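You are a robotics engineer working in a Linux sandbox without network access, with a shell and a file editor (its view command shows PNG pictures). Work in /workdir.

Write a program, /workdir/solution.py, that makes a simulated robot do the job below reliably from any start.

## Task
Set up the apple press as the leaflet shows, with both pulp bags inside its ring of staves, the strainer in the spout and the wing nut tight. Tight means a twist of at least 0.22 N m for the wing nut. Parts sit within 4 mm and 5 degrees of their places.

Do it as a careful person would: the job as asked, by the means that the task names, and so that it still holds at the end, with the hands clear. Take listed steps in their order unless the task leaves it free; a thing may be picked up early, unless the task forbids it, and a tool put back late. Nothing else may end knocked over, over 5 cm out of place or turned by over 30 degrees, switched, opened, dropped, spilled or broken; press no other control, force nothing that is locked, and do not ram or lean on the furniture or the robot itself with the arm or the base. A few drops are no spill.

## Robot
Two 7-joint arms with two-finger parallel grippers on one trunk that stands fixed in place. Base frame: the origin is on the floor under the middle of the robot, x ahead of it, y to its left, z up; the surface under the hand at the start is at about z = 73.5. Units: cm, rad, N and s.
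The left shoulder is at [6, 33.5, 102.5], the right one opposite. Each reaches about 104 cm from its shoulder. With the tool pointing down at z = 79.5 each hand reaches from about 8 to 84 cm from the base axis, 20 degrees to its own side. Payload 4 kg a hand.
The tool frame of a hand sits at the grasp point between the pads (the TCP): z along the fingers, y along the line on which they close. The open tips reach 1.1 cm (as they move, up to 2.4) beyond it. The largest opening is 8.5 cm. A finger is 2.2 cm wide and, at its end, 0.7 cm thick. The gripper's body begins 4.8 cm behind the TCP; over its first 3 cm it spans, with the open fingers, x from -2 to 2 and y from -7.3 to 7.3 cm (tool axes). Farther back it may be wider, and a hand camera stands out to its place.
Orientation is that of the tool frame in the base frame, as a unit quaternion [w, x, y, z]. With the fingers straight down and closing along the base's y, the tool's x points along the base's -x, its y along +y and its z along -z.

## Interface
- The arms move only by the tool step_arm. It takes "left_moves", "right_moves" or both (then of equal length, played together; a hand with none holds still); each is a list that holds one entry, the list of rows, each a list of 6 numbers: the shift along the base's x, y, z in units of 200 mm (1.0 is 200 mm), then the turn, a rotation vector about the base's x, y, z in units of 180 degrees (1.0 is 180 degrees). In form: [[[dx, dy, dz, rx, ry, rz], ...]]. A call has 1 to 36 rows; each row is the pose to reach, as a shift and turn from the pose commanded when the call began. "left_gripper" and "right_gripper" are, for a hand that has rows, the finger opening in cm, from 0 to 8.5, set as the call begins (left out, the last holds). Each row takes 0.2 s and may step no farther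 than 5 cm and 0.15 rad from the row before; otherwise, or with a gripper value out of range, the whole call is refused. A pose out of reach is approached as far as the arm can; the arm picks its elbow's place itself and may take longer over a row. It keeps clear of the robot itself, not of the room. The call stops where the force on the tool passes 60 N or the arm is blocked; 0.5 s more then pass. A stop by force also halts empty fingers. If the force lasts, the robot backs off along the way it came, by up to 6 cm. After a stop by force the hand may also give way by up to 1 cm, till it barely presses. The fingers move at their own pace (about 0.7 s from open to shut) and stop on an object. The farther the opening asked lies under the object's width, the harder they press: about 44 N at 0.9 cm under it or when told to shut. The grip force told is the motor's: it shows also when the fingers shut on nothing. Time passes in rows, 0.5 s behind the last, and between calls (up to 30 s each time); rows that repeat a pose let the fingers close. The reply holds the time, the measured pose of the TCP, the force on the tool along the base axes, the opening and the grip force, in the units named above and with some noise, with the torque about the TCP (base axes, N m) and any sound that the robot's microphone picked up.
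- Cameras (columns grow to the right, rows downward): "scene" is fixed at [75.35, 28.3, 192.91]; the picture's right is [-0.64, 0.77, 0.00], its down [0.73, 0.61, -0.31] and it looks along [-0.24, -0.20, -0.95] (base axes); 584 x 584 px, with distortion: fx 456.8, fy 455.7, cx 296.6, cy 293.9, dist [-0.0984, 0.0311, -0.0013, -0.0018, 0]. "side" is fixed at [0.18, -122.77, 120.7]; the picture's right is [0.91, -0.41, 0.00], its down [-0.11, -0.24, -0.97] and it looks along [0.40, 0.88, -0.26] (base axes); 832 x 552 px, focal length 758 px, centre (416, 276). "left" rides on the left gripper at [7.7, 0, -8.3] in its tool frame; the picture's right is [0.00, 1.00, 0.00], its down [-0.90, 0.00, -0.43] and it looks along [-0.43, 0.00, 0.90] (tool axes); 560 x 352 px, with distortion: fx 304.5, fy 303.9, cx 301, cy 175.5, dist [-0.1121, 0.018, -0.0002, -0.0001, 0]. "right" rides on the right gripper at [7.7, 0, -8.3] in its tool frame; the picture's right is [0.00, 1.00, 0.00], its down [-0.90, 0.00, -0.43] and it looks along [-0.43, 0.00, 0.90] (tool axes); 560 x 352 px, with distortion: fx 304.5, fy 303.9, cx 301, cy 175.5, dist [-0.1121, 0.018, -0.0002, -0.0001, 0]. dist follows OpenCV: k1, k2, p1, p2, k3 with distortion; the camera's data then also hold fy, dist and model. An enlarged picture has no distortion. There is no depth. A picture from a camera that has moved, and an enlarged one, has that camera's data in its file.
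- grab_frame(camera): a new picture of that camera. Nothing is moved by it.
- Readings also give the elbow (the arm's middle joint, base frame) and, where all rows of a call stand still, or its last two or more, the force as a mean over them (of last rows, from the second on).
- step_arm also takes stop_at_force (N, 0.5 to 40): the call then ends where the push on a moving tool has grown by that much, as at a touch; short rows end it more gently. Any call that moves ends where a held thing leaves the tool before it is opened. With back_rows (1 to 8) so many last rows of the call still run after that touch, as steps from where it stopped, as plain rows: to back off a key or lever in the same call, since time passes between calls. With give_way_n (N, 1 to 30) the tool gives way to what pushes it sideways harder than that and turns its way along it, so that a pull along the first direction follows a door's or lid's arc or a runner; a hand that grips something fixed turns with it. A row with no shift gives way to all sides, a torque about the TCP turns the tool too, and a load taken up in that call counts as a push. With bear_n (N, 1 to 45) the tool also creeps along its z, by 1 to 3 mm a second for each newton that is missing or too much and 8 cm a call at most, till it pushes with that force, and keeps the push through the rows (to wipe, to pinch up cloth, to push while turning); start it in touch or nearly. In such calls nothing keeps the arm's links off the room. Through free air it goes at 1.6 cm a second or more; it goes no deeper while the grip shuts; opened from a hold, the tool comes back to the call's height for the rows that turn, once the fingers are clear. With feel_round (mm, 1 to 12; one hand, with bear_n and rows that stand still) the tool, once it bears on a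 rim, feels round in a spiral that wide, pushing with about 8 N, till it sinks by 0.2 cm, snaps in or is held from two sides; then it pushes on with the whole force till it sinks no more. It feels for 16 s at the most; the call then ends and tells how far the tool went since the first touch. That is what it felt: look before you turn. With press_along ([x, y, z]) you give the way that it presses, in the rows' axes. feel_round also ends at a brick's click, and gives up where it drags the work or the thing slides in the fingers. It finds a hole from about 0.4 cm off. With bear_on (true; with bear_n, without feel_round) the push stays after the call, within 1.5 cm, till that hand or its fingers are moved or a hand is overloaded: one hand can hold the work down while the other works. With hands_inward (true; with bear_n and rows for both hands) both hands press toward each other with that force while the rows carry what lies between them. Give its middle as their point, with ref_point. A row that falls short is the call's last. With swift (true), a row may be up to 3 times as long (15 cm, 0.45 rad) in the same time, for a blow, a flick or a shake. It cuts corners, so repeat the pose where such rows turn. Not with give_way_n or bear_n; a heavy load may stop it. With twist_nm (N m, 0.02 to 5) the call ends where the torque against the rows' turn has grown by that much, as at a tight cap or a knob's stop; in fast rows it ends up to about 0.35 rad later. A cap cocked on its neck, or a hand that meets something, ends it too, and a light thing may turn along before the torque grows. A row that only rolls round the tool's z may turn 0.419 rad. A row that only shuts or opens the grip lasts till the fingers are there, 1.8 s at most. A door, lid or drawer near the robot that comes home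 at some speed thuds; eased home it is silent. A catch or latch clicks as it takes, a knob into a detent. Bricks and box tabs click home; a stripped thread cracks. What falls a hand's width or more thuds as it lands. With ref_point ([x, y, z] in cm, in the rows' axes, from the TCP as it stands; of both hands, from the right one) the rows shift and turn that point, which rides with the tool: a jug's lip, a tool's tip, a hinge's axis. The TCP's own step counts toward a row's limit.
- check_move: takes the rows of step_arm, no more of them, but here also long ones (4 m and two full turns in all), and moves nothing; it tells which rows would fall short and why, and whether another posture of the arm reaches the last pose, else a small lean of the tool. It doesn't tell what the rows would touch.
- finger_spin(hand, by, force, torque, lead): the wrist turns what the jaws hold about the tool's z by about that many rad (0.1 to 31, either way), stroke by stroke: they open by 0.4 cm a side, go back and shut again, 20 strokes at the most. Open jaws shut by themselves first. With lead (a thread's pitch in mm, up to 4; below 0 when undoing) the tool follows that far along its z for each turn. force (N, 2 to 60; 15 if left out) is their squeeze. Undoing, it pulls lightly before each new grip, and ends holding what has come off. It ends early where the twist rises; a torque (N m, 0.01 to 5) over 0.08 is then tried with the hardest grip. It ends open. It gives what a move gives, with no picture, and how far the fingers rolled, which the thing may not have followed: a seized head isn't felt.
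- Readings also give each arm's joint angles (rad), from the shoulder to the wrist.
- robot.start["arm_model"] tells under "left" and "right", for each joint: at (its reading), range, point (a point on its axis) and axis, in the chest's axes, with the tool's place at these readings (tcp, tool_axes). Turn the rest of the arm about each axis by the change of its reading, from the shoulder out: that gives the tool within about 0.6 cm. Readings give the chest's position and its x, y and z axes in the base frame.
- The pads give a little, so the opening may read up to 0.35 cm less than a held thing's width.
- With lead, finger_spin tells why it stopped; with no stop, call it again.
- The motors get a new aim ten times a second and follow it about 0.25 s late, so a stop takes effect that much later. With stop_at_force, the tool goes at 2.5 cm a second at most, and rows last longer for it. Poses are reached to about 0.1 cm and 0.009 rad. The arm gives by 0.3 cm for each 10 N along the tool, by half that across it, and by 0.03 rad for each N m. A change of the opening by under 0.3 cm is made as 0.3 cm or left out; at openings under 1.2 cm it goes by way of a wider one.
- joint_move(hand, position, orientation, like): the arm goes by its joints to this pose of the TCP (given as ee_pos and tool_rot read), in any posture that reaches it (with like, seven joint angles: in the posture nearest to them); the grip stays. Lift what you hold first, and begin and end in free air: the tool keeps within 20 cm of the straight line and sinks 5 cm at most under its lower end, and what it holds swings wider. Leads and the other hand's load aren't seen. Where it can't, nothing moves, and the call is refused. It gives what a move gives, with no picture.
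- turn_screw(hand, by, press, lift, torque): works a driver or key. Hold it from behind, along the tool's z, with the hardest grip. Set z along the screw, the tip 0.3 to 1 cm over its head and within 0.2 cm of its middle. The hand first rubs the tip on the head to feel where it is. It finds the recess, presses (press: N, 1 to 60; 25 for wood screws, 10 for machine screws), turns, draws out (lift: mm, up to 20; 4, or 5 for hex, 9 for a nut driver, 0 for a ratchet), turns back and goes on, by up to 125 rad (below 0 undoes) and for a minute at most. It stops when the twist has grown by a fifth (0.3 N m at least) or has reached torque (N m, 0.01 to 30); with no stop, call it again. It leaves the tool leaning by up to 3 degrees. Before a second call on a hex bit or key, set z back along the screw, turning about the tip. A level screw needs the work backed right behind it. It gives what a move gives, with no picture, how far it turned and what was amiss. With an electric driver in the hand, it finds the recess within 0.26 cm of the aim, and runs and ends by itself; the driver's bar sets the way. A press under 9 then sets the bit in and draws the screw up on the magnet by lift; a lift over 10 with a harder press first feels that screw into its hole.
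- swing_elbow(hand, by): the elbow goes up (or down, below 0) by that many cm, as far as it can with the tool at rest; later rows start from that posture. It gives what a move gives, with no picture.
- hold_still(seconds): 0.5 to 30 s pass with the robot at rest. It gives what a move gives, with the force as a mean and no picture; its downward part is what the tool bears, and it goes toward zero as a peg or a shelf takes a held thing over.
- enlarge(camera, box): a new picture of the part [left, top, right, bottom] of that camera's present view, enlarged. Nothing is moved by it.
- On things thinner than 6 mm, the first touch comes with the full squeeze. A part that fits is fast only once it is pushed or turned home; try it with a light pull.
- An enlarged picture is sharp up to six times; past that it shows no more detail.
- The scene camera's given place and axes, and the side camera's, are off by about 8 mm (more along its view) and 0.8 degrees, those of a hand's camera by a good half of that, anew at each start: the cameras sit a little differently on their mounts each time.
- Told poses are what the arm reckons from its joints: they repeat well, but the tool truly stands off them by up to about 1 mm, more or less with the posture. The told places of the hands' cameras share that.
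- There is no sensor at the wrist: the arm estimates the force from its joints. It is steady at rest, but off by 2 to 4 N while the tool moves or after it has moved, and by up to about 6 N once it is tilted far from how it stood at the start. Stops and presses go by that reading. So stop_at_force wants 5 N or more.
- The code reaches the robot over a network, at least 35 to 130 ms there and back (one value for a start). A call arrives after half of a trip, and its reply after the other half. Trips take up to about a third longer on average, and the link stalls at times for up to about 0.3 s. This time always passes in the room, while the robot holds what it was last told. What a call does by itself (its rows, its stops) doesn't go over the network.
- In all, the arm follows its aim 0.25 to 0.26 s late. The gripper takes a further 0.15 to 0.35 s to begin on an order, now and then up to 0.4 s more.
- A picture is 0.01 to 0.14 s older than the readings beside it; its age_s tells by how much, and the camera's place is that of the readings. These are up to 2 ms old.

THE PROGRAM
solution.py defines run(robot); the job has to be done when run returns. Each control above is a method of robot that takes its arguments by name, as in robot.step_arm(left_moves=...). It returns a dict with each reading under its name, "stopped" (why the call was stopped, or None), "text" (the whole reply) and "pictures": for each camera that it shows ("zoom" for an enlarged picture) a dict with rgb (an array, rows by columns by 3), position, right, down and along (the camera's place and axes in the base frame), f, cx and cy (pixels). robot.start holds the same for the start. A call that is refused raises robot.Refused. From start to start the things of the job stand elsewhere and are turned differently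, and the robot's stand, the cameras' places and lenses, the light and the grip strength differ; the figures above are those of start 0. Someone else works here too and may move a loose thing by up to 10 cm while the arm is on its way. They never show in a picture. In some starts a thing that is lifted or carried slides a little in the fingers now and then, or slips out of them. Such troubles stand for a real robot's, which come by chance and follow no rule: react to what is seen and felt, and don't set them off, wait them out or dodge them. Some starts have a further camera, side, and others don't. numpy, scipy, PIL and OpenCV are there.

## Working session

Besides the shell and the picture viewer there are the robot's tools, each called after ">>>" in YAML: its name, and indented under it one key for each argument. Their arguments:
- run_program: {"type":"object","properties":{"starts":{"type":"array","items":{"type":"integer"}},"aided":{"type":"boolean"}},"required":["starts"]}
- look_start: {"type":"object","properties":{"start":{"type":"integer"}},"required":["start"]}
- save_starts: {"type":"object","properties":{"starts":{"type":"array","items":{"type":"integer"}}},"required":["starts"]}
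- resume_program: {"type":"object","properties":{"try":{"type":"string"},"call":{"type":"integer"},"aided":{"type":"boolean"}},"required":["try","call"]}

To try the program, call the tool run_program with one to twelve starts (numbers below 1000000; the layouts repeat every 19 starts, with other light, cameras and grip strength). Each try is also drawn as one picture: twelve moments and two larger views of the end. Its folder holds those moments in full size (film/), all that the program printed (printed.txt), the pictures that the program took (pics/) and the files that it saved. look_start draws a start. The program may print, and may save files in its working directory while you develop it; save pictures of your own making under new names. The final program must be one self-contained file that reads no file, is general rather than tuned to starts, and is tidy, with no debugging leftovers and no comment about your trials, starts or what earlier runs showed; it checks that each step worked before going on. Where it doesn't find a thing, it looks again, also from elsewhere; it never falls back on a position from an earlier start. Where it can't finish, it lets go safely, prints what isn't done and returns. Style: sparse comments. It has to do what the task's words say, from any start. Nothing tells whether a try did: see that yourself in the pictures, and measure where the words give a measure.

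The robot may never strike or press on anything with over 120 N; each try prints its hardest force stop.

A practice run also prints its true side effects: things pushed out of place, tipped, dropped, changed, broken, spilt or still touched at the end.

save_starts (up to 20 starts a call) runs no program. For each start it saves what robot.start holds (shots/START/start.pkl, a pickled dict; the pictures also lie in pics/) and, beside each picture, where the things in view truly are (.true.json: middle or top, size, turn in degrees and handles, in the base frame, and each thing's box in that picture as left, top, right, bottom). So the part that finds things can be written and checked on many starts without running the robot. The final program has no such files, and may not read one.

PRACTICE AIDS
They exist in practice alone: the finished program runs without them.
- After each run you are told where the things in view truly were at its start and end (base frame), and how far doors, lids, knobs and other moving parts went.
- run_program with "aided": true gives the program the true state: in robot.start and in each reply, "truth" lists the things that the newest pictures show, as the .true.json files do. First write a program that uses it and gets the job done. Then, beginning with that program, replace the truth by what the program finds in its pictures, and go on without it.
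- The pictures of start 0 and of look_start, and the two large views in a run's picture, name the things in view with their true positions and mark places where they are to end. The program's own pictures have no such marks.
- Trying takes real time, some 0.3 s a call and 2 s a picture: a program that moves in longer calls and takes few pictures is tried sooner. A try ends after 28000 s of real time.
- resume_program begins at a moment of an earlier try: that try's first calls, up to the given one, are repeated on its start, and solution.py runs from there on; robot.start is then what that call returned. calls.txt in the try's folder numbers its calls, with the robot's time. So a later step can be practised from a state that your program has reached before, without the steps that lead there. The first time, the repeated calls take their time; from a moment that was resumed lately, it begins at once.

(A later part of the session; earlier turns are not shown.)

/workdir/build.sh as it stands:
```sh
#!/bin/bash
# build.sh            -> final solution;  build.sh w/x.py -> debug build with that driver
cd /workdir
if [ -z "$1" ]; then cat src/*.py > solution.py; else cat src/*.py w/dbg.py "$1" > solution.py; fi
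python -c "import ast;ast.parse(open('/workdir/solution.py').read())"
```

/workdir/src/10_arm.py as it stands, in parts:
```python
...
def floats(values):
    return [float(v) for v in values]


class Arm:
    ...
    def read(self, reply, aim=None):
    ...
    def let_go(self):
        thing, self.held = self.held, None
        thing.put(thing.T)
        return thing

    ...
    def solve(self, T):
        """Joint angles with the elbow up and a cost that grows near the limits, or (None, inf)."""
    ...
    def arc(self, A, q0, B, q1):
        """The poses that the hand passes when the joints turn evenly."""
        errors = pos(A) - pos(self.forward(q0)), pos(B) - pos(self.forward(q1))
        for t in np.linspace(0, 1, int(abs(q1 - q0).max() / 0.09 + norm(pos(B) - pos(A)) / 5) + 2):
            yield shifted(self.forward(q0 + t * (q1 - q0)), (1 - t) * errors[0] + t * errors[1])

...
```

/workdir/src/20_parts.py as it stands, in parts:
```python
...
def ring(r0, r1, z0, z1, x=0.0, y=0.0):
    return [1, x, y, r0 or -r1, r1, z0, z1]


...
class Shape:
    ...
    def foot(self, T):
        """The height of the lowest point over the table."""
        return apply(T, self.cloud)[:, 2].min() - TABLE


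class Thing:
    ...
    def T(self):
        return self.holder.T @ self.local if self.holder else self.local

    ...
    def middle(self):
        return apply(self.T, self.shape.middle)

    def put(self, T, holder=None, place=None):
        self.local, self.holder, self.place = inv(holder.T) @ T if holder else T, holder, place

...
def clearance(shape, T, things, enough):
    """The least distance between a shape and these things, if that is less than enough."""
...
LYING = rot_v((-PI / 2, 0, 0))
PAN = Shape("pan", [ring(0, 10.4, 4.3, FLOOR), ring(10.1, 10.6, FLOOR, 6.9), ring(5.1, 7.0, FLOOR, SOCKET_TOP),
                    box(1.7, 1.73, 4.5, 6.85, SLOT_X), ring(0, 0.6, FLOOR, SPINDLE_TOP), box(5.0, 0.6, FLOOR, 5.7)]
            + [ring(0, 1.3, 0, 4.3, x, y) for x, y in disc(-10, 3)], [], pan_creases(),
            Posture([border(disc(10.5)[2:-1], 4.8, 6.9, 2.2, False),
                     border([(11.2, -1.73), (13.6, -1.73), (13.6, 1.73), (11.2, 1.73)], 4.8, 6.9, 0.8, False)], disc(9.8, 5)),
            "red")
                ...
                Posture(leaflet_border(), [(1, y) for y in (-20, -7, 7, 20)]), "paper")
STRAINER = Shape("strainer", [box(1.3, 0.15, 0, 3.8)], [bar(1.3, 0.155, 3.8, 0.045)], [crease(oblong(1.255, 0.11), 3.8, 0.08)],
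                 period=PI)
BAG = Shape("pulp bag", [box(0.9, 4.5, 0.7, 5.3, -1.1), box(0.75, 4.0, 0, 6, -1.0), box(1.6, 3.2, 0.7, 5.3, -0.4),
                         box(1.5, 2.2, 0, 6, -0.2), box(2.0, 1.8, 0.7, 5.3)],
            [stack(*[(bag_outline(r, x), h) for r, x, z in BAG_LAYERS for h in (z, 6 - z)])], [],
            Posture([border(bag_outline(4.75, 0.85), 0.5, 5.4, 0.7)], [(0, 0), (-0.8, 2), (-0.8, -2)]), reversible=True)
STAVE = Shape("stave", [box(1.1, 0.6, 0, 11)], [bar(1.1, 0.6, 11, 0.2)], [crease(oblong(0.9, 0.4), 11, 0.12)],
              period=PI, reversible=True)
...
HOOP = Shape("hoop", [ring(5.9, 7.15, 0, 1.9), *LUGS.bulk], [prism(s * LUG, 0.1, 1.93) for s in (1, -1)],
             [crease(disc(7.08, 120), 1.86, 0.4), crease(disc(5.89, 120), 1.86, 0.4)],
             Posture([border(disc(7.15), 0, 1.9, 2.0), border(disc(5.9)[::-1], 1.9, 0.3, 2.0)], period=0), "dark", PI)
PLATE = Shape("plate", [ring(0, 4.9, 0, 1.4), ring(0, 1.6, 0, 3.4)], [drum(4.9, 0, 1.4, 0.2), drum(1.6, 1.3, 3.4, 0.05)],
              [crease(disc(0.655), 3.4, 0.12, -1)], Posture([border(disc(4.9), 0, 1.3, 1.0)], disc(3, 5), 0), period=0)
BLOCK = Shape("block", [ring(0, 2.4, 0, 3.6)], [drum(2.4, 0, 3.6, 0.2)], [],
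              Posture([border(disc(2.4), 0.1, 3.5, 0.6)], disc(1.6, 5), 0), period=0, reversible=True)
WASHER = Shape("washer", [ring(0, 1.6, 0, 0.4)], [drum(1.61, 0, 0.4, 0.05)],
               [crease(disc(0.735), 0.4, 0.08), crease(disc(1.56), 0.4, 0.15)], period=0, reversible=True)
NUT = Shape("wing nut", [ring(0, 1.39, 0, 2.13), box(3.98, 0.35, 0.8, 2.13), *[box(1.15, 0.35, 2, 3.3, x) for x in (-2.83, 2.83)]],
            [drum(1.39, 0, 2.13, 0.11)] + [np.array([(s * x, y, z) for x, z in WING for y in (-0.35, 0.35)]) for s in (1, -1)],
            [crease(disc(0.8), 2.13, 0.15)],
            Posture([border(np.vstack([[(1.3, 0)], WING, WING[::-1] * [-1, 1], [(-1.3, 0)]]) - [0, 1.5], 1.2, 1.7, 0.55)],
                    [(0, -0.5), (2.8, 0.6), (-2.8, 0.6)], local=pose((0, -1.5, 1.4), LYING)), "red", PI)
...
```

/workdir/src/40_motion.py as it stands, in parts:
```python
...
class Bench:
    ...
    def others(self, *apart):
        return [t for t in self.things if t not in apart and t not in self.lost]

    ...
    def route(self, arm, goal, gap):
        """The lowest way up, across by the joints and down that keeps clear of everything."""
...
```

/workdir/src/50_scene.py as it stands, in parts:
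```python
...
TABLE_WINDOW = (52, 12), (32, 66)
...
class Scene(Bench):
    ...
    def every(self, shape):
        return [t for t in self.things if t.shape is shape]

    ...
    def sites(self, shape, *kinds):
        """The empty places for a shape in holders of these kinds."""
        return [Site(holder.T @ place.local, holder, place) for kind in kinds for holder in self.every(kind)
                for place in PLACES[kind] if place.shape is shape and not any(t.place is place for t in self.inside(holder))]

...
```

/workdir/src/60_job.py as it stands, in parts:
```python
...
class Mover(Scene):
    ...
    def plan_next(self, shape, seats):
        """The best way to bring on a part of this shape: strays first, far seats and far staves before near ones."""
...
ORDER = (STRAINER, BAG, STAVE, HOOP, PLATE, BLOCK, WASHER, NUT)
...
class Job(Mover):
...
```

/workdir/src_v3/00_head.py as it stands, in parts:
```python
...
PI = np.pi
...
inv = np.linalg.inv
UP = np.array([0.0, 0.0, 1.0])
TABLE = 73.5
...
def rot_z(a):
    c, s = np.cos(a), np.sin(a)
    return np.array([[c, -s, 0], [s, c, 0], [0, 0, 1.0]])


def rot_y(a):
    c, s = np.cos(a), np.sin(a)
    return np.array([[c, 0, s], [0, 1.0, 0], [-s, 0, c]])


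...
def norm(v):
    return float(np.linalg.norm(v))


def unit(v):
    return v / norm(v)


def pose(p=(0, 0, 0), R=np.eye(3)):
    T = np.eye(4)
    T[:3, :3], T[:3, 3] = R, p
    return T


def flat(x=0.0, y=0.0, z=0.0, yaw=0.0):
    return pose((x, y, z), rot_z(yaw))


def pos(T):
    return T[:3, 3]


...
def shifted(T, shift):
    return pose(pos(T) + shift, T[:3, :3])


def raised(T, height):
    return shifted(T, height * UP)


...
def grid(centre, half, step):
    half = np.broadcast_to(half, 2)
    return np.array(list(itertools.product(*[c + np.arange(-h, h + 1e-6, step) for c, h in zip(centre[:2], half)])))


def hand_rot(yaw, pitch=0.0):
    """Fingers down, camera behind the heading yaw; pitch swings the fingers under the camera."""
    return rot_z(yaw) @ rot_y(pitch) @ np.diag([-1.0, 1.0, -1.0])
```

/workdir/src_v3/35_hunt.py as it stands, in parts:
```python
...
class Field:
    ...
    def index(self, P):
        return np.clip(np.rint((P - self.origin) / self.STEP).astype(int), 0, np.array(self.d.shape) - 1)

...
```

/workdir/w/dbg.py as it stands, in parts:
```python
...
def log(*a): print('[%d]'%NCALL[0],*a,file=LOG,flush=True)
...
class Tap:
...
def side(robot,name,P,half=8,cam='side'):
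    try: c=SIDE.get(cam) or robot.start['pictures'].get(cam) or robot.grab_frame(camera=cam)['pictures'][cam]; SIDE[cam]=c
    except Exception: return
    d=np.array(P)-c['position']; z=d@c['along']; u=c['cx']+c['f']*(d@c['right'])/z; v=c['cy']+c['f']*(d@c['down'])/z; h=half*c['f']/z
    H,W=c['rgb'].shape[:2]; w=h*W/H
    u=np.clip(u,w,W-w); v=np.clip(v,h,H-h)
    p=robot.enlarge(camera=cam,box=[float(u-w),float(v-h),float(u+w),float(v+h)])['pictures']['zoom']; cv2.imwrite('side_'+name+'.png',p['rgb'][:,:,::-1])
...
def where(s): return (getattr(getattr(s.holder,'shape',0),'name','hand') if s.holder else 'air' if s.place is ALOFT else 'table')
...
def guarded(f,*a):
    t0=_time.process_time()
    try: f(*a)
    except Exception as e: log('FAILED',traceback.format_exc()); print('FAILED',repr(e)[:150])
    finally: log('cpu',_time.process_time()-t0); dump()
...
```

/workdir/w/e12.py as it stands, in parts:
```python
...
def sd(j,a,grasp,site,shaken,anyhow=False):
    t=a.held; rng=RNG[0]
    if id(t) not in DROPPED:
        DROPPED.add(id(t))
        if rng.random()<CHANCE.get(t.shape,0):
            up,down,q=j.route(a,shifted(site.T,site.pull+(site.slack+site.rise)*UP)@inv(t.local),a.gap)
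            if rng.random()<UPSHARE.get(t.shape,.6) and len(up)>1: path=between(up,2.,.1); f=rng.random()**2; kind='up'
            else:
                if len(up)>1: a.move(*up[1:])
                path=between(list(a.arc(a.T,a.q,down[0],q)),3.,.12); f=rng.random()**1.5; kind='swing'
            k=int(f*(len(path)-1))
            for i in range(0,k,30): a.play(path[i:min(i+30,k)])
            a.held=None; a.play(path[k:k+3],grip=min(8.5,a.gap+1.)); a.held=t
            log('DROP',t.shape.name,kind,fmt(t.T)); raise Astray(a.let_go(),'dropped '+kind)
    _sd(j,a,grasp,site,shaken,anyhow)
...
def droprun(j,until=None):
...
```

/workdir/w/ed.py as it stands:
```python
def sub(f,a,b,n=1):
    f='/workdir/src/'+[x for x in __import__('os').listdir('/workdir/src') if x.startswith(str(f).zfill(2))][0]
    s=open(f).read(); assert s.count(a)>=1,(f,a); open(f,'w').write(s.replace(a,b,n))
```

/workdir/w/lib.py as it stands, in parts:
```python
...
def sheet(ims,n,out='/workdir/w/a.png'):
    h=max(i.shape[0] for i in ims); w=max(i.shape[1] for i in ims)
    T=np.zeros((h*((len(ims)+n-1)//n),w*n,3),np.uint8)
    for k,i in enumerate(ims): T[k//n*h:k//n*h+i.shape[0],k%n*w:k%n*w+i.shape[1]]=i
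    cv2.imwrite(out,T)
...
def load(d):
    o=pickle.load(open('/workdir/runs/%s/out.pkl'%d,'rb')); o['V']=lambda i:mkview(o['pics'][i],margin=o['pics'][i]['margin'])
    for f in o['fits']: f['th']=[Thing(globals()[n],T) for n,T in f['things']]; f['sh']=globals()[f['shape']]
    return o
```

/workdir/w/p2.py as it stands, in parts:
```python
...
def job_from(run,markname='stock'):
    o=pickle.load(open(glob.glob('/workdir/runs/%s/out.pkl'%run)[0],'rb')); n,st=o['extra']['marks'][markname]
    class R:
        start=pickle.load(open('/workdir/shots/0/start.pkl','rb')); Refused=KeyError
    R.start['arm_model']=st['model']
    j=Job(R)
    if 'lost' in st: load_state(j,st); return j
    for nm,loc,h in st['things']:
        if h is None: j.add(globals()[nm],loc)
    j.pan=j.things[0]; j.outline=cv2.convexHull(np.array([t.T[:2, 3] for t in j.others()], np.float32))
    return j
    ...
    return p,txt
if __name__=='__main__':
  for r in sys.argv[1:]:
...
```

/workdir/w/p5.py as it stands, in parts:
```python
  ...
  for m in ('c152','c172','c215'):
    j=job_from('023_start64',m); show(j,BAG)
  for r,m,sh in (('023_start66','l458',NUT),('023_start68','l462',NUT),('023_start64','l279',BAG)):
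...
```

```bash
cd /workdir; cut -c1-175 runs/025_start64/log.txt | sed 's/ M \[.*\] q/ q/' | sed -n 2,50p; ls runs/025_start64
```

```text
[172] PLAN pulp bag right cost 7.0 w 6.0 g 66 table (49.87 -4.96 76.79 y180.0 t0.0) pull [0. 0.] -> air (30.74 -2.22 90.50 y-150.0 t90.0) slack 0
[173]   step r 3  t446 [51.69 -5.02 83.94] g 6.8 F [ 0.1 -2.4 -0.6] q [ 0.4  0.7 -0.4  1.8  0.9  0.6 -1.4]  
[174]   step r 2 {'right_gripper': 7.4} t448 [51.69 -5.01 83.93] g 7.39 F [ 0.2 -2.4 -0.5] q [ 0.4  0.7 -0.4  1.8  0.9  0.6 -1.4]  
[175]   join r   t459 [49.87 -4.99 84.28] g 7.39 F [-0.1 -2.   0.9] q [ 0.3  0.8 -0.4  1.5  0.4  0.9  2.3]  
[176]   step r 3  t461 [49.81 -4.97 81.8 ] g 7.39 F [-0.1 -2.6  1.1] q [ 0.3  0.8 -0.4  1.5  0.4  0.9  2.3]  
[177] fit pulp bag pics [0] (52.31 -7.97 75.50 y91.3 t90.0) moved [ 0.24 -0.01  0.  ] [ 0.   -0.    1.32] sup 0.91
[178]   step r 4 {'stop_at_force': 9} t463 [49.97 -5.03 76.72] g 7.39 F [-0.5 -1.6  0.9] q [ 0.3  0.9 -0.4  1.6  0.4  0.8  2.2]  
[179]   step r 2  t464 [49.99 -5.03 76.76] g 7.39 F [-0.4 -1.7  0.9] q [ 0.3  0.9 -0.4  1.6  0.4  0.8  2.2]  
[180]   step r 2 {'right_gripper': 4.5} t466 [50.06 -5.06 76.79] g 5.99 F [-1.5 -1.3 -0.1] q [ 0.3  0.9 -0.4  1.6  0.4  0.8  2.3]  
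[181]   step r 6  t468 [50.06 -5.1  81.87] g 5.99 F [-1.1 -0.4  0.1] q [ 0.3  0.8 -0.4  1.5  0.4  0.9  2.3]  
[182]   step r 9  t470 [50.02 -5.04 91.87] g 5.99 F [ 0.5 -1.1 -3.7] q [ 0.3  0.7 -0.5  1.4  0.3  1.1  2.3]  
[183]   join r   t478 [30.41 -6.8  86.23] g 5.99 F [ 1.5  0.6 -1.2] q [ 0.1  0.9 -0.4  1.7 -0.4  1.3  0.2]  
[184]   join r   t485 [30.78 -2.21 93.05] g 5.99 F [ 1.7 -0.2 -1.5] q [-0.1  1.1 -0.3  2.  -1.   1.4 -1.8]  
[185]   step r 3  t486 [30.75 -2.15 90.49] g 5.99 F [2.5 1.7 0.3] q [-0.1  1.1 -0.3  1.9 -1.   1.4 -1.8]  
[186] fit pulp bag pics [1] (31.99 -0.02 87.48 y118.1 t0.4) moved [-0.01 -0.06 -0.01] [-0.07  0.12 -1.93] sup 0.75
[186] fit pulp bag pics [1] (31.91 -0.09 87.47 y115.0 t0.4) moved [-0.09 -0.13 -0.01] [-0.13  0.22 -5.12] sup 0.11
[186] fit pulp bag pics [1] (31.99 -0.02 87.48 y118.1 t0.4) moved [-0.01 -0.06 -0.  ] [-0.06  0.11 -1.93] sup 0.75
[186] fit pulp bag pics [1] (31.99 -0.02 87.48 y118.1 t0.4) moved [-0.01 -0.07 -0.  ] [-0.06  0.1  -1.93] sup 0.75
[186] HOLD pulp bag pic 1 [0.85 0.11 0.75 0.75] (dz-0.00 x-0.00 p-1.9 y-1.9) 
[186] PLAN pulp bag left cost 2.2 w 3.9 g 29 air (34.41 1.39 93.82 y30.0 t20.0) pull [0. 0.] -> pan (65.68 0.02 84.82 y174.9 t20.0) slack 0
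[187]   step l 2 {'left_gripper': 5.6} t488 [ 30.01  53.96 110.03] g 5.63 F [ 0.1 -0.8 -1.5] q [-1.9  0.4 -1.7  1.6  0.4  1.5  0.3]  
[192]   join l   t494 [ 34.43   1.31 103.77] g 5.63 F [ 0.9 -0.4 -0.7] q [ 0.2  0.5 -0.6  1.4 -0.1  1.4 -1.2]  
[193]   step l 5  t496 [34.39  1.32 98.81] g 5.63 F [ 1. -1.  0.] q [ 0.2  0.5 -0.6  1.5 -0.1  1.3 -1.2]  
[194] fit pulp bag pics [2] (31.72 -0.08 87.48 y119.2 t0.4) moved [-0.26 -0.07  0.  ] [0.   0.   1.09] sup 0.93
[195]   step l 4 {'stop_at_force': 9} t499 [34.17  1.34 93.82] g 5.63 F [-0.1 -0.4  0.7] q [ 0.3  0.5 -0.5  1.6 -0.1  1.1 -1.2]  
[196]   step l 2 {'left_gripper': 2.4} t500 [34.15  1.33 93.84] g 4.0 F [ 0.7 -1.7  0.4] q [ 0.3  0.5 -0.5  1.7 -0.1  1.1 -1.2]  
[199]   step r 2 {'right_gripper': 6.8} t501 [30.75 -2.22 90.54] g 6.8 F [2.4 0.2 1.3] q [-0.1  1.1 -0.3  1.9 -1.   1.4 -1.8]  
[202]   step r 6  t503 [ 36.76 -12.6   90.52] g 6.8 F [3.  0.1 0. ] q [-0.3  1.1 -0.2  1.7 -0.8  1.6 -1.9]  
[203]   step l 6  t505 [34.15  1.31 98.85] g 4.0 F [-0.5 -0.8 -3.1] q [ 0.3  0.5 -0.5  1.6 -0.1  1.3 -1.2]  
[207]   join r   t512 [ 30.03 -54.03 109.96] g 6.8 F [-0.5  1.5 -0.7] q [-1.9  0.5 -1.7  1.6  0.5  1.6  0.2]  
[208]   step l 7  t514 [ 34.15   1.35 106.27] g 4.0 F [ 0.5 -0.2 -2.8] q [ 0.2  0.4 -0.6  1.4 -0.1  1.5 -1.3]  
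[209]   join l   t526 [ 65.69   0.05 105.86] g 3.92 F [-0.6  1.  -3.1] q [ 0.4  0.7 -0.4  0.8  0.5  1.3  2.5]  
[210]   step l 5  t528 [ 65.68   0.   100.85] g 3.92 F [ 0.5  0.5 -3.2] q [ 0.4  0.8 -0.4  1.   0.5  1.2  2.4]  
[211] fit pulp bag pics [3] (68.22 -0.26 94.44 y-95.8 t2.4) moved [-0.22 -0.   -0.03] [ 0.22  2.24 -0.61] sup 0.57
[211] fit pulp bag pics [3] (68.21 -0.26 94.44 y-96.0 t2.5) moved [-0.23 -0.01 -0.03] [ 0.23  2.33 -0.78] sup 0.56
[211] fit pulp bag pics [3] (68.31 -0.22 94.42 y-94.7 t1.9) moved [-0.13  0.03 -0.06] [0.15 1.7  0.5 ] sup 0.42
[211] fit pulp bag pics [3] (68.22 -0.26 94.44 y-95.8 t2.4) moved [-0.22 -0.   -0.03] [ 0.21  2.22 -0.61] sup 0.57
[211] HOLD pulp bag pic 3 [0.67 0.56 0.42 0.57] (dz0.06 x-0.02 p2.3 y-0.6) 
[211] fit pan pics [3] (68.70 2.67 73.50 y175.0 t0.0) moved [-0.    0.05  0.  ] [0.   0.   0.05] sup 0.91
[212]   step l 9 {'stop_at_force': 9} t534 [65.61  0.12 87.6 ] g 3.92 F [-0.4  0.2 -3.6] q [ 0.4  0.8 -0.3  1.3  0.6  0.8  2.3]  
[213]   step l 30 {'stop_at_force': 13} t541 [65.69 -0.06 84.88] g 3.92 F [-1.4 -0.5  8.6] q [ 0.4  0.9 -0.3  1.3  0.6  0.7  2.2]  
[213] LOWERED pulp bag short 0.10 offset [0.   0.05 0.  ]
[214]   step l 2 {'left_gripper': 4.25} t544 [65.69 -0.05 84.89] g 4.31 F [-0.6  0.6 -1.7] q [ 0.4  0.9 -0.3  1.3  0.6  0.7  2.2]  
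[215]   step l 6  t545 [65.61  0.08 89.1 ] g 4.31 F [ 0.4 -0.1 -2.4] q [ 0.4  0.8 -0.3  1.3  0.6  0.8  2.3]  
[216] fit pulp bag pics [4] (68.53 -0.38 78.50 y-90.5 t0.0) moved [ 0.08 -0.16  0.  ] [0.   0.   4.63] sup 0.94
[216] fit pan pics [4] (68.71 2.66 73.50 y174.8 t0.0) moved [0.01 0.05 0.  ] [ 0.    0.   -0.09] sup 0.94
[216] MARK c216
[216] PLAN pulp bag left cost 4.1 w 3.9 g 33 table (65.85 -0.36 84.82 y179.5 t20.0) pull [0. 0.] -> pan (65.77 0.01 84.82 y174.9 t20.0) slack 0
[217]   step l 9  t549 [65.66  0.12 99.08] g 4.31 F [ 0.7  0.5 -1.7] q [ 0.4  0.7 -0.4  1.1  0.5  1.1  2.4]  
calls.txt
film
film.png
log.txt
out.pkl
pics
printed.txt
side_after203.png
side_both187.png
side_both196.png
side_both199.png
side_both204.png
side_sboth189.png
side_sboth197.png
side_sboth200.png
side_sboth205.png
solution.py
```

```bash
cd /workdir/w; python - <<'E'
from lib import *
sheet([cv2.resize(cv2.imread('../runs/025_start64/side_%s.png'%n),None,fx=.7,fy=.7) for n in ('both196','sboth197')],2)
E
```

```text
(no output)
```

View /workdir/w/a.png

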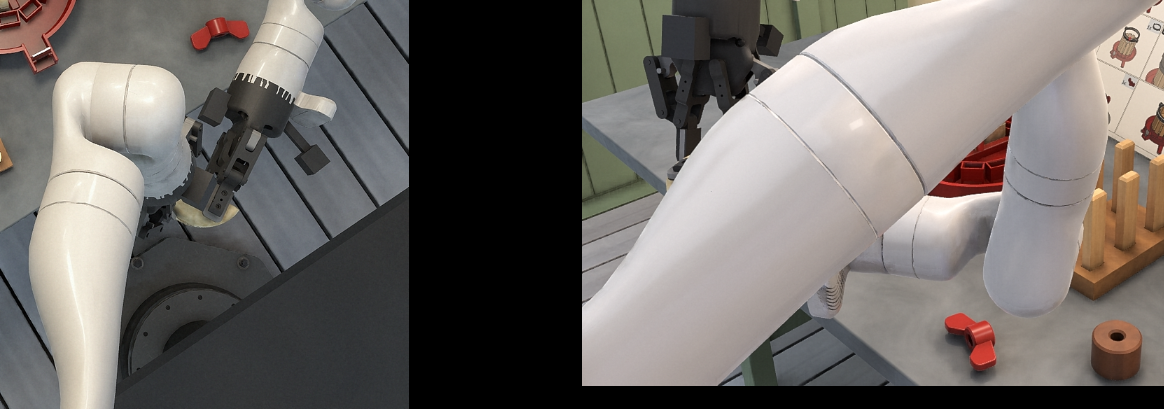

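```bash
cd /workdir/w; cat > p7.py <<'E'
from p2 import *
P=builtins.print
j=job_from('023_start64','c68'); P(j.left.hand,j.left.upper,j.left.fore)
for s in range(60,70):
    r='023_start%d'%s; o=pickle.load(open('/workdir/runs/%s/out.pkl'%r,'rb')); m=list(o['extra']['marks'])[0]
    j=job_from(r,m); out=[]
    for shape in ORDER:
        for _ in j.sites(shape,PAN):
            p=j.plan_next(shape,j.sites(shape,PAN)); a=p.arm
            for b in j.arms: b.T=b.aim=pose((30,54*b.sign,110),hand_rot(PI))
            a.gap=p.grasp.width; a.T=a.aim=shifted(p.start.T@p.grasp.tool,p.start.pull+5*UP); a.q=a.solve(a.T)[0]; a.held=p.thing; p.thing.holder=a; p.thing.place=None; p.thing.local=inv(p.grasp.tool)
            up,down,q=j.route(a,raised(p.goal.T,p.goal.rise+p.goal.slack)@p.grasp.tool,a.gap)
            pts=[pos(T) for T in a.arc(up[-1],a.solve(up[-1])[0],down[0],q)]
            d=min(cv2.pointPolygonTest(j.outline,floats(x[:2]),True) for x in pts); e=unit(pts[-1]-pts[0]); dev=max(norm(np.cross(x-pts[0],e)[2:]) for x in pts)
            out.append('%s%.0f/%.0f/%.0f'%(shape.name[:2],d,dev,max(x[2] for x in pts)-TABLE))
            a.let_go().put(p.goal.T,p.goal.holder,p.goal.holder and p.goal.place)
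    P(s,' '.join(x for x in out if not x.startswith('st')),'| stave min',min(int(x[2:].split('/')[0]) for x in out if x.startswith('st')))
E
python p7.py
```

```text
30.950001615508846 42.080547762594534 31.44278295571179
60 pu7/3/32 pu2/2/30 ho0/3/28 pl-0/7/30 bl-0/8/29 wa0/3/27 wi-9/11/28 | stave min 3
61 pu2/8/32 pu-1/4/30 ho4/2/28 pl9/4/28 bl0/1/29 wa8/1/27 wi0/0/30 | stave min 7
62 pu-3/9/30 pu3/5/32 ho-6/5/29 pl12/4/30 bl0/2/29 wa1/1/27 wi-5/5/28 | stave min 1
63 pu2/1/32 pu2/4/31 ho-6/3/28 pl-0/6/28 bl-0/8/29 wa4/2/27 wi4/5/28 | stave min 4
64 pu-1/6/32 pu-3/5/30 ho1/2/28 pl-0/4/28 bl-0/4/29 wa-0/1/27 wi-6/10/28 | stave min 0
65 pu-0/4/30 pu9/2/30 ho-8/5/28 pl5/4/28 bl1/1/29 wa0/2/27 wi1/0/28 | stave min 0
66 pu-3/6/32 pu-3/5/30 ho7/3/28 pl0/3/28 bl-0/8/29 wa0/1/27 wi0/4/32 | stave min 0
67 pu-3/7/32 pu3/4/30 ho-3/3/28 pl4/4/28 bl0/1/29 wa4/2/27 wi2/1/30 | stave min 3
68 pu7/3/30 pu1/5/30 ho-2/3/28 pl-0/8/28 bl0/3/29 wa0/2/27 wi6/6/28 | stave min 0
69 pu6/3/30 pu0/9/30 ho-1/7/27 pl-0/4/28 bl0/1/29 wa3/1/27 wi2/6/28 | stave min 3
```

```bash
cd /workdir; python - <<'E'
import sys; sys.path.insert(0,'w')
from ed import sub
sub(20,"ring(0, 4.4, -24, -7.8), ring(0, 6.5, -36, -24)","ring(0, 4.4, -25, -7.8), ring(0, 10, -37, -25)")
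sub(60,"""        spots = [(flat(x, y, TABLE + z), abs(y) / 30 + z / 15) for x, y in grid((44, 0), 12, 12) for z in (14, 26)]
""","""        spots = [(flat(x, y, TABLE + z), abs(y) / 30 + z / 15) for x, y in grid((49, 0), 16, 8) if self.inland((x, y)) for z in (15, 26)]
""")
sub(50,"""        points = np.array([(*xy, TABLE) for xy in grid(*TABLE_WINDOW, 2.0) if cv2.pointPolygonTest(self.outline, floats(xy), True) > 2])
""","""        points = np.array([(*xy, TABLE) for xy in grid(*TABLE_WINDOW, 2.0) if self.inland(xy)])
""")
sub(50,"""    def free_spots(self, thing):
        \"\"\"Points between the things on the table, and so on the table too, with room for a part.\"\"\"
""","""    def inland(self, xy):
        \"\"\"Whether a point lies between the things as they first stood, and so on the table.\"\"\"
        return cv2.pointPolygonTest(self.outline, floats(xy), True) > 2

    def free_spots(self, thing):
        \"\"\"Points on the table with room for a part.\"\"\"
""")
E
cd w; cat > p8.py <<'E'
from p2 import *
P=builtins.print
SH={'bag':BAG,'nut':NUT,'block':BLOCK,'stave':STAVE,'strainer':STRAINER,'plate':PLATE,'hoop':HOOP,'washer':WASHER}
RS={BAG:[np.eye(3),rot_y(PI/2),rot_y(-PI/2)],NUT:[LYING,LYING@rot_z(.2),LYING@rot_z(-.2),np.eye(3)],BLOCK:[np.eye(3),LYING,LYING],STAVE:[LYING,LYING@rot_z(PI/2)],STRAINER:[LYING]}
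def sample(shape,k):
    rng=np.random.default_rng(k); r='023_start%d'%[60,61,62,63,65,66,67,68,69][k%9]
    log_=open('/workdir/runs/%s/log.txt'%r).read().split('\n'); ms=[l for l in log_ if ' PLAN '+shape.name in l]; l=ms[rng.integers(len(ms)) if shape is STAVE else min(len(ms)-1,rng.integers(2)) if shape is BAG else 0]
    j=job_from(r,'c'+l[1:l.index(']')]); xy=np.array([float(x) for x in l[l.index('(')+1:].split()[:2]])
    for b in j.arms: b.T=b.aim=pose((30,54*b.sign,110),hand_rot(PI))
    t=min(j.every(shape),key=lambda t:norm(t.middle[:2]-xy)); a=t.middle[:2]; b=pos(j.pan.T)[:2]
    Rs=RS.get(shape,[np.eye(3)])
    while True:
        i=rng.integers(len(Rs)); p=a+(b-a)*rng.random()**1.5+rng.normal(size=2)*6; T=flat(*p,0,rng.random()*7)@pose(R=Rs[i])@pose(-shape.middle); T=raised(T,-shape.foot(T))
        if clearance(shape,T,j.others(t),1)>0.05 and p[0]>20: break
    t.put(T); return j,t,i
def solve(j,t):
    txt=''
    for n in range(4):
        try: p=j.plan_next(t.shape,j.sites(t.shape,PAN))
        except Hopeless: return txt+'NOWAY'
        while p:
            txt+='%s%s%.0f:%s '%('' if p.thing is t else '*',p.arm.side[0],p.cost,where(p.goal)[:3]); q=p; p=p.onward
        q.thing.put(q.goal.T,q.goal.holder,q.goal.holder and q.goal.place)
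        if t.holder is j.pan: return txt
        if q.thing is not t and t.shape is STAVE: return txt+'NOWAY'
    return txt+'LOOP'
if __name__=='__main__':
  for nm in sys.argv[2:]:
    shape=SH[nm]; res=[]; t0=time.time()
    for k in range(int(sys.argv[1])):
        j,t,i=sample(shape,k); near=min((clearance(shape,t.T,[o],9),o.shape.name) for o in j.others(t)); d=norm((t.middle-pos(j.pan.T))[:2]); s=solve(j,t)
        res.append(s)
        if 'NOWAY' in s or 'LOOP' in s: P(' ',nm,k,'rest',i,'near %.1f %s'%near,'pan %.0f'%d,s,flush=True)
    import re
    P(nm,collections.Counter(re.sub(r'[lr]\d+:','',s).strip() for s in res).most_common(),'%.0fs'%(time.time()-t0),flush=True)
E
(timeout 560 python p8.py 36 bag block > o1.txt 2>&1 &); timeout 560 python p8.py 36 nut strainer stave plate hoop washer; sleep 5; cat o1.txt
```

```text
  nut 5 rest 2 near 1.6 pan pan 7 NOWAY
  nut 7 rest 3 near 1.0 pan pan 10 NOWAY
  nut 8 rest 2 near 1.6 pan pan 9 NOWAY
  nut 11 rest 0 near 1.5 pan pan 7 NOWAY
  nut 12 rest 2 near 1.6 pan pan 4 NOWAY
  nut 13 rest 3 near 1.0 pan pan 5 NOWAY
  nut 19 rest 2 near 1.6 pan pan 6 NOWAY
  nut 20 rest 3 near 1.0 pan pan 5 NOWAY
  nut 23 rest 2 near 1.6 pan pan 3 NOWAY
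  nut 33 rest 3 near 1.0 pan pan 9 NOWAY
  nut 34 rest 0 near 1.7 pan pan 13 NOWAY
nut [('pan', 14), ('air pan', 11), ('NOWAY', 11)] 31s
  strainer 0 rest 0 near 2.0 rack pan 18 NOWAY
  strainer 1 rest 0 near 1.2 rack pan 16 NOWAY
  strainer 2 rest 0 near 4.0 pan pan 8 NOWAY
  strainer 6 rest 0 near 4.0 pan pan 1 NOWAY
  strainer 7 rest 0 near 4.0 pan pan 10 NOWAY
  strainer 9 rest 0 near 2.2 pan pan 5 NOWAY
  strainer 10 rest 0 near 2.2 pan pan 6 NOWAY
  strainer 14 rest 0 near 4.0 pan pan 12 NOWAY
  strainer 15 rest 0 near 3.9 pan pan 3 NOWAY
  strainer 17 rest 0 near 4.0 pan pan 3 NOWAY
  strainer 18 rest 0 near 1.5 pan pan 5 NOWAY
  strainer 21 rest 0 near 4.0 pan pan 5 NOWAY
  strainer 23 rest 0 near 3.8 pan pan 17 NOWAY
  strainer 27 rest 0 near 4.0 pan pan 3 NOWAY
  strainer 28 rest 0 near 3.1 pan pan 3 NOWAY
  strainer 31 rest 0 near 0.4 pan pan 6 NOWAY
  strainer 32 rest 0 near 1.4 tray pan 21 NOWAY
  strainer 33 rest 0 near 1.1 pan pan 14 NOWAY
strainer [('NOWAY', 18), ('pan', 10), ('air pan', 5), ('tra pan', 3)] 19s
  stave 0 rest 1 near 2.1 pan pan 5 *l0:pan NOWAY
  stave 1 rest 1 near 1.1 pan pan 6 *l0:pan NOWAY
  stave 3 rest 0 near 1.5 pan pan 4 *r0:pan NOWAY
  stave 4 rest 1 near 2.1 pan pan 10 *r0:pan NOWAY
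  stave 5 rest 1 near 2.1 pan pan 9 *l1:pan NOWAY
  stave 8 rest 0 near 3.1 pan pan 9 *r0:pan NOWAY
  stave 9 rest 1 near 2.1 pan pan 2 *l0:pan NOWAY
  stave 10 rest 0 near 1.6 rack pan 10 *l0:pan NOWAY
  stave 12 rest 0 near 2.1 pan pan 6 *r0:pan NOWAY
  stave 13 rest 1 near 2.1 pan pan 5 *r0:pan NOWAY
  stave 14 rest 1 near 2.1 pan pan 2 *l1:pan NOWAY
  stave 16 rest 1 near 2.1 pan pan 16 *l1:pan NOWAY
  stave 18 rest 1 near 2.0 pan pan 3 *l0:pan NOWAY
  stave 19 rest 0 near 1.7 pan pan 7 *l0:pan NOWAY
  stave 20 rest 0 near 0.4 tray pan 22 *l1:pan NOWAY
  stave 22 rest 0 near 3.1 pan pan 10 *r0:pan NOWAY
  stave 24 rest 1 near 2.1 pan pan 5 *l0:pan NOWAY
  stave 26 rest 0 near 3.1 pan pan 6 *r0:pan NOWAY
  stave 28 rest 1 near 1.0 rack pan 7 *l0:pan NOWAY
  stave 29 rest 0 near 1.4 rack pan 13 NOWAY
  stave 30 rest 0 near 3.1 pan pan 8 *l0:pan NOWAY
  stave 32 rest 0 near 3.1 pan pan 11 r4:rac *l0:pan NOWAY
  stave 33 rest 0 near 0.9 pan pan 11 *l0:pan NOWAY
  stave 34 rest 0 near 0.7 rack pan 20 *l1:pan NOWAY
stave [('*pan NOWAY', 22), ('pan', 10), ('rac pan', 2), ('NOWAY', 1), ('rac *pan NOWAY', 1)] 56s
  plate 0 rest 0 near 0.5 pan pan 5 NOWAY
  plate 1 rest 0 near 0.9 pan pan 11 NOWAY
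  plate 4 rest 0 near 0.4 pan pan 7 NOWAY
  plate 8 rest 0 near 0.9 pan pan 2 NOWAY
  plate 9 rest 0 near 0.9 pan pan 2 NOWAY
  plate 10 rest 0 near 0.5 pan pan 4 NOWAY
  plate 14 rest 0 near 0.9 pan pan 5 NOWAY
  plate 17 rest 0 near 0.2 pan pan 8 NOWAY
  plate 28 rest 0 near 0.9 pan pan 8 NOWAY
plate [('pan', 27), ('NOWAY', 9)] 119s
  hoop 4 rest 0 near 0.1 rack pan 6 NOWAY
  hoop 11 rest 0 near 0.9 wing nut pan 9 NOWAY
  hoop 18 rest 0 near 0.5 pan pan 1 NOWAY
  hoop 21 rest 0 near 1.1 pan pan 13 NOWAY
hoop [('pan', 32), ('NOWAY', 4)] 10s
  washer 1 rest 0 near 2.7 pan pan 13 NOWAY
  washer 4 rest 0 near 3.9 pan pan 13 NOWAY
  washer 5 rest 0 near 4.1 pan pan 14 NOWAY
  washer 6 rest 0 near 3.9 pan pan 3 NOWAY
  washer 7 rest 0 near 3.9 pan pan 9 NOWAY
  washer 9 rest 0 near 1.7 pan pan 6 NOWAY
  washer 10 rest 0 near 2.1 pan pan 6 NOWAY
  washer 14 rest 0 near 4.0 pan pan 13 NOWAY
  washer 15 rest 0 near 3.9 pan pan 2 NOWAY
  washer 17 rest 0 near 3.9 pan pan 2 NOWAY
  washer 18 rest 0 near 2.3 pan pan 5 NOWAY
  washer 21 rest 0 near 3.9 pan pan 6 NOWAY
  washer 23 rest 0 near 0.7 pan pan 9 NOWAY
  washer 27 rest 0 near 3.9 pan pan 3 NOWAY
  washer 28 rest 0 near 3.9 pan pan 3 NOWAY
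  washer 31 rest 0 near 1.6 pan pan 6 NOWAY
washer [('pan', 20), ('NOWAY', 16)] 112s
  bag 0 rest 2 near 0.3 pan pan 6 NOWAY
  bag 1 rest 1 near 0.3 pan pan 4 *l2:pan NOWAY
  bag 7 rest 1 near 0.3 pan pan 1 NOWAY
  bag 13 rest 2 near 0.3 pan pan 12 NOWAY
  bag 18 rest 1 near 0.3 pan pan 10 NOWAY
  bag 19 rest 1 near 0.3 pan pan 1 NOWAY
  bag 24 rest 1 near 0.3 pan pan 3 *l3:pan NOWAY
  bag 25 rest 1 near 0.8 pan pan 14 NOWAY
  bag 34 rest 2 near 0.3 pan pan 4 *l3:pan NOWAY
  bag 35 rest 1 near 0.4 rack pan 28 *l3:pan NOWAY
bag [('air pan', 13), ('NOWAY', 6), ('pan', 5), ('*pan air pan', 5), ('*pan NOWAY', 4), ('air tab pan', 2), ('*pan air tab pan', 1)] 275s
  block 11 rest 0 near 0.7 pan pan 4 NOWAY
  block 34 rest 0 near 0.7 pan pan 12 NOWAY
block [('pan', 33), ('NOWAY', 2), ('air pan', 1)] 31s
```

```bash
cd /workdir; sed -i 's/path=between(up,2.,.1); f=rng.random()\*\*2/path=between(up,2.,.1); f=rng.random()**1.2/' w/e12.py; cat > w/d1.py <<'E'
CHANCE={BAG:.7,HOOP:.6,PLATE:.6,BLOCK:.9,NUT:1,WASHER:.3}; UPSHARE={}
def run(robot): guarded(lambda: droprun(Job(Tap(robot))))
E
cat w/e12.py w/d1.py > w/drv.py; ./build.sh w/drv.py; cd w; sed -i 's/and p\[0\]>20: break/and p[0]>20 and norm(p-b)>12.5: break/' p8.py; (timeout 3000 python p8.py 60 bag block > o1.txt 2>&1 &); (timeout 3000 python p8.py 60 nut strainer stave plate hoop washer > o2.txt 2>&1 &)
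```

```text
(no output)
```

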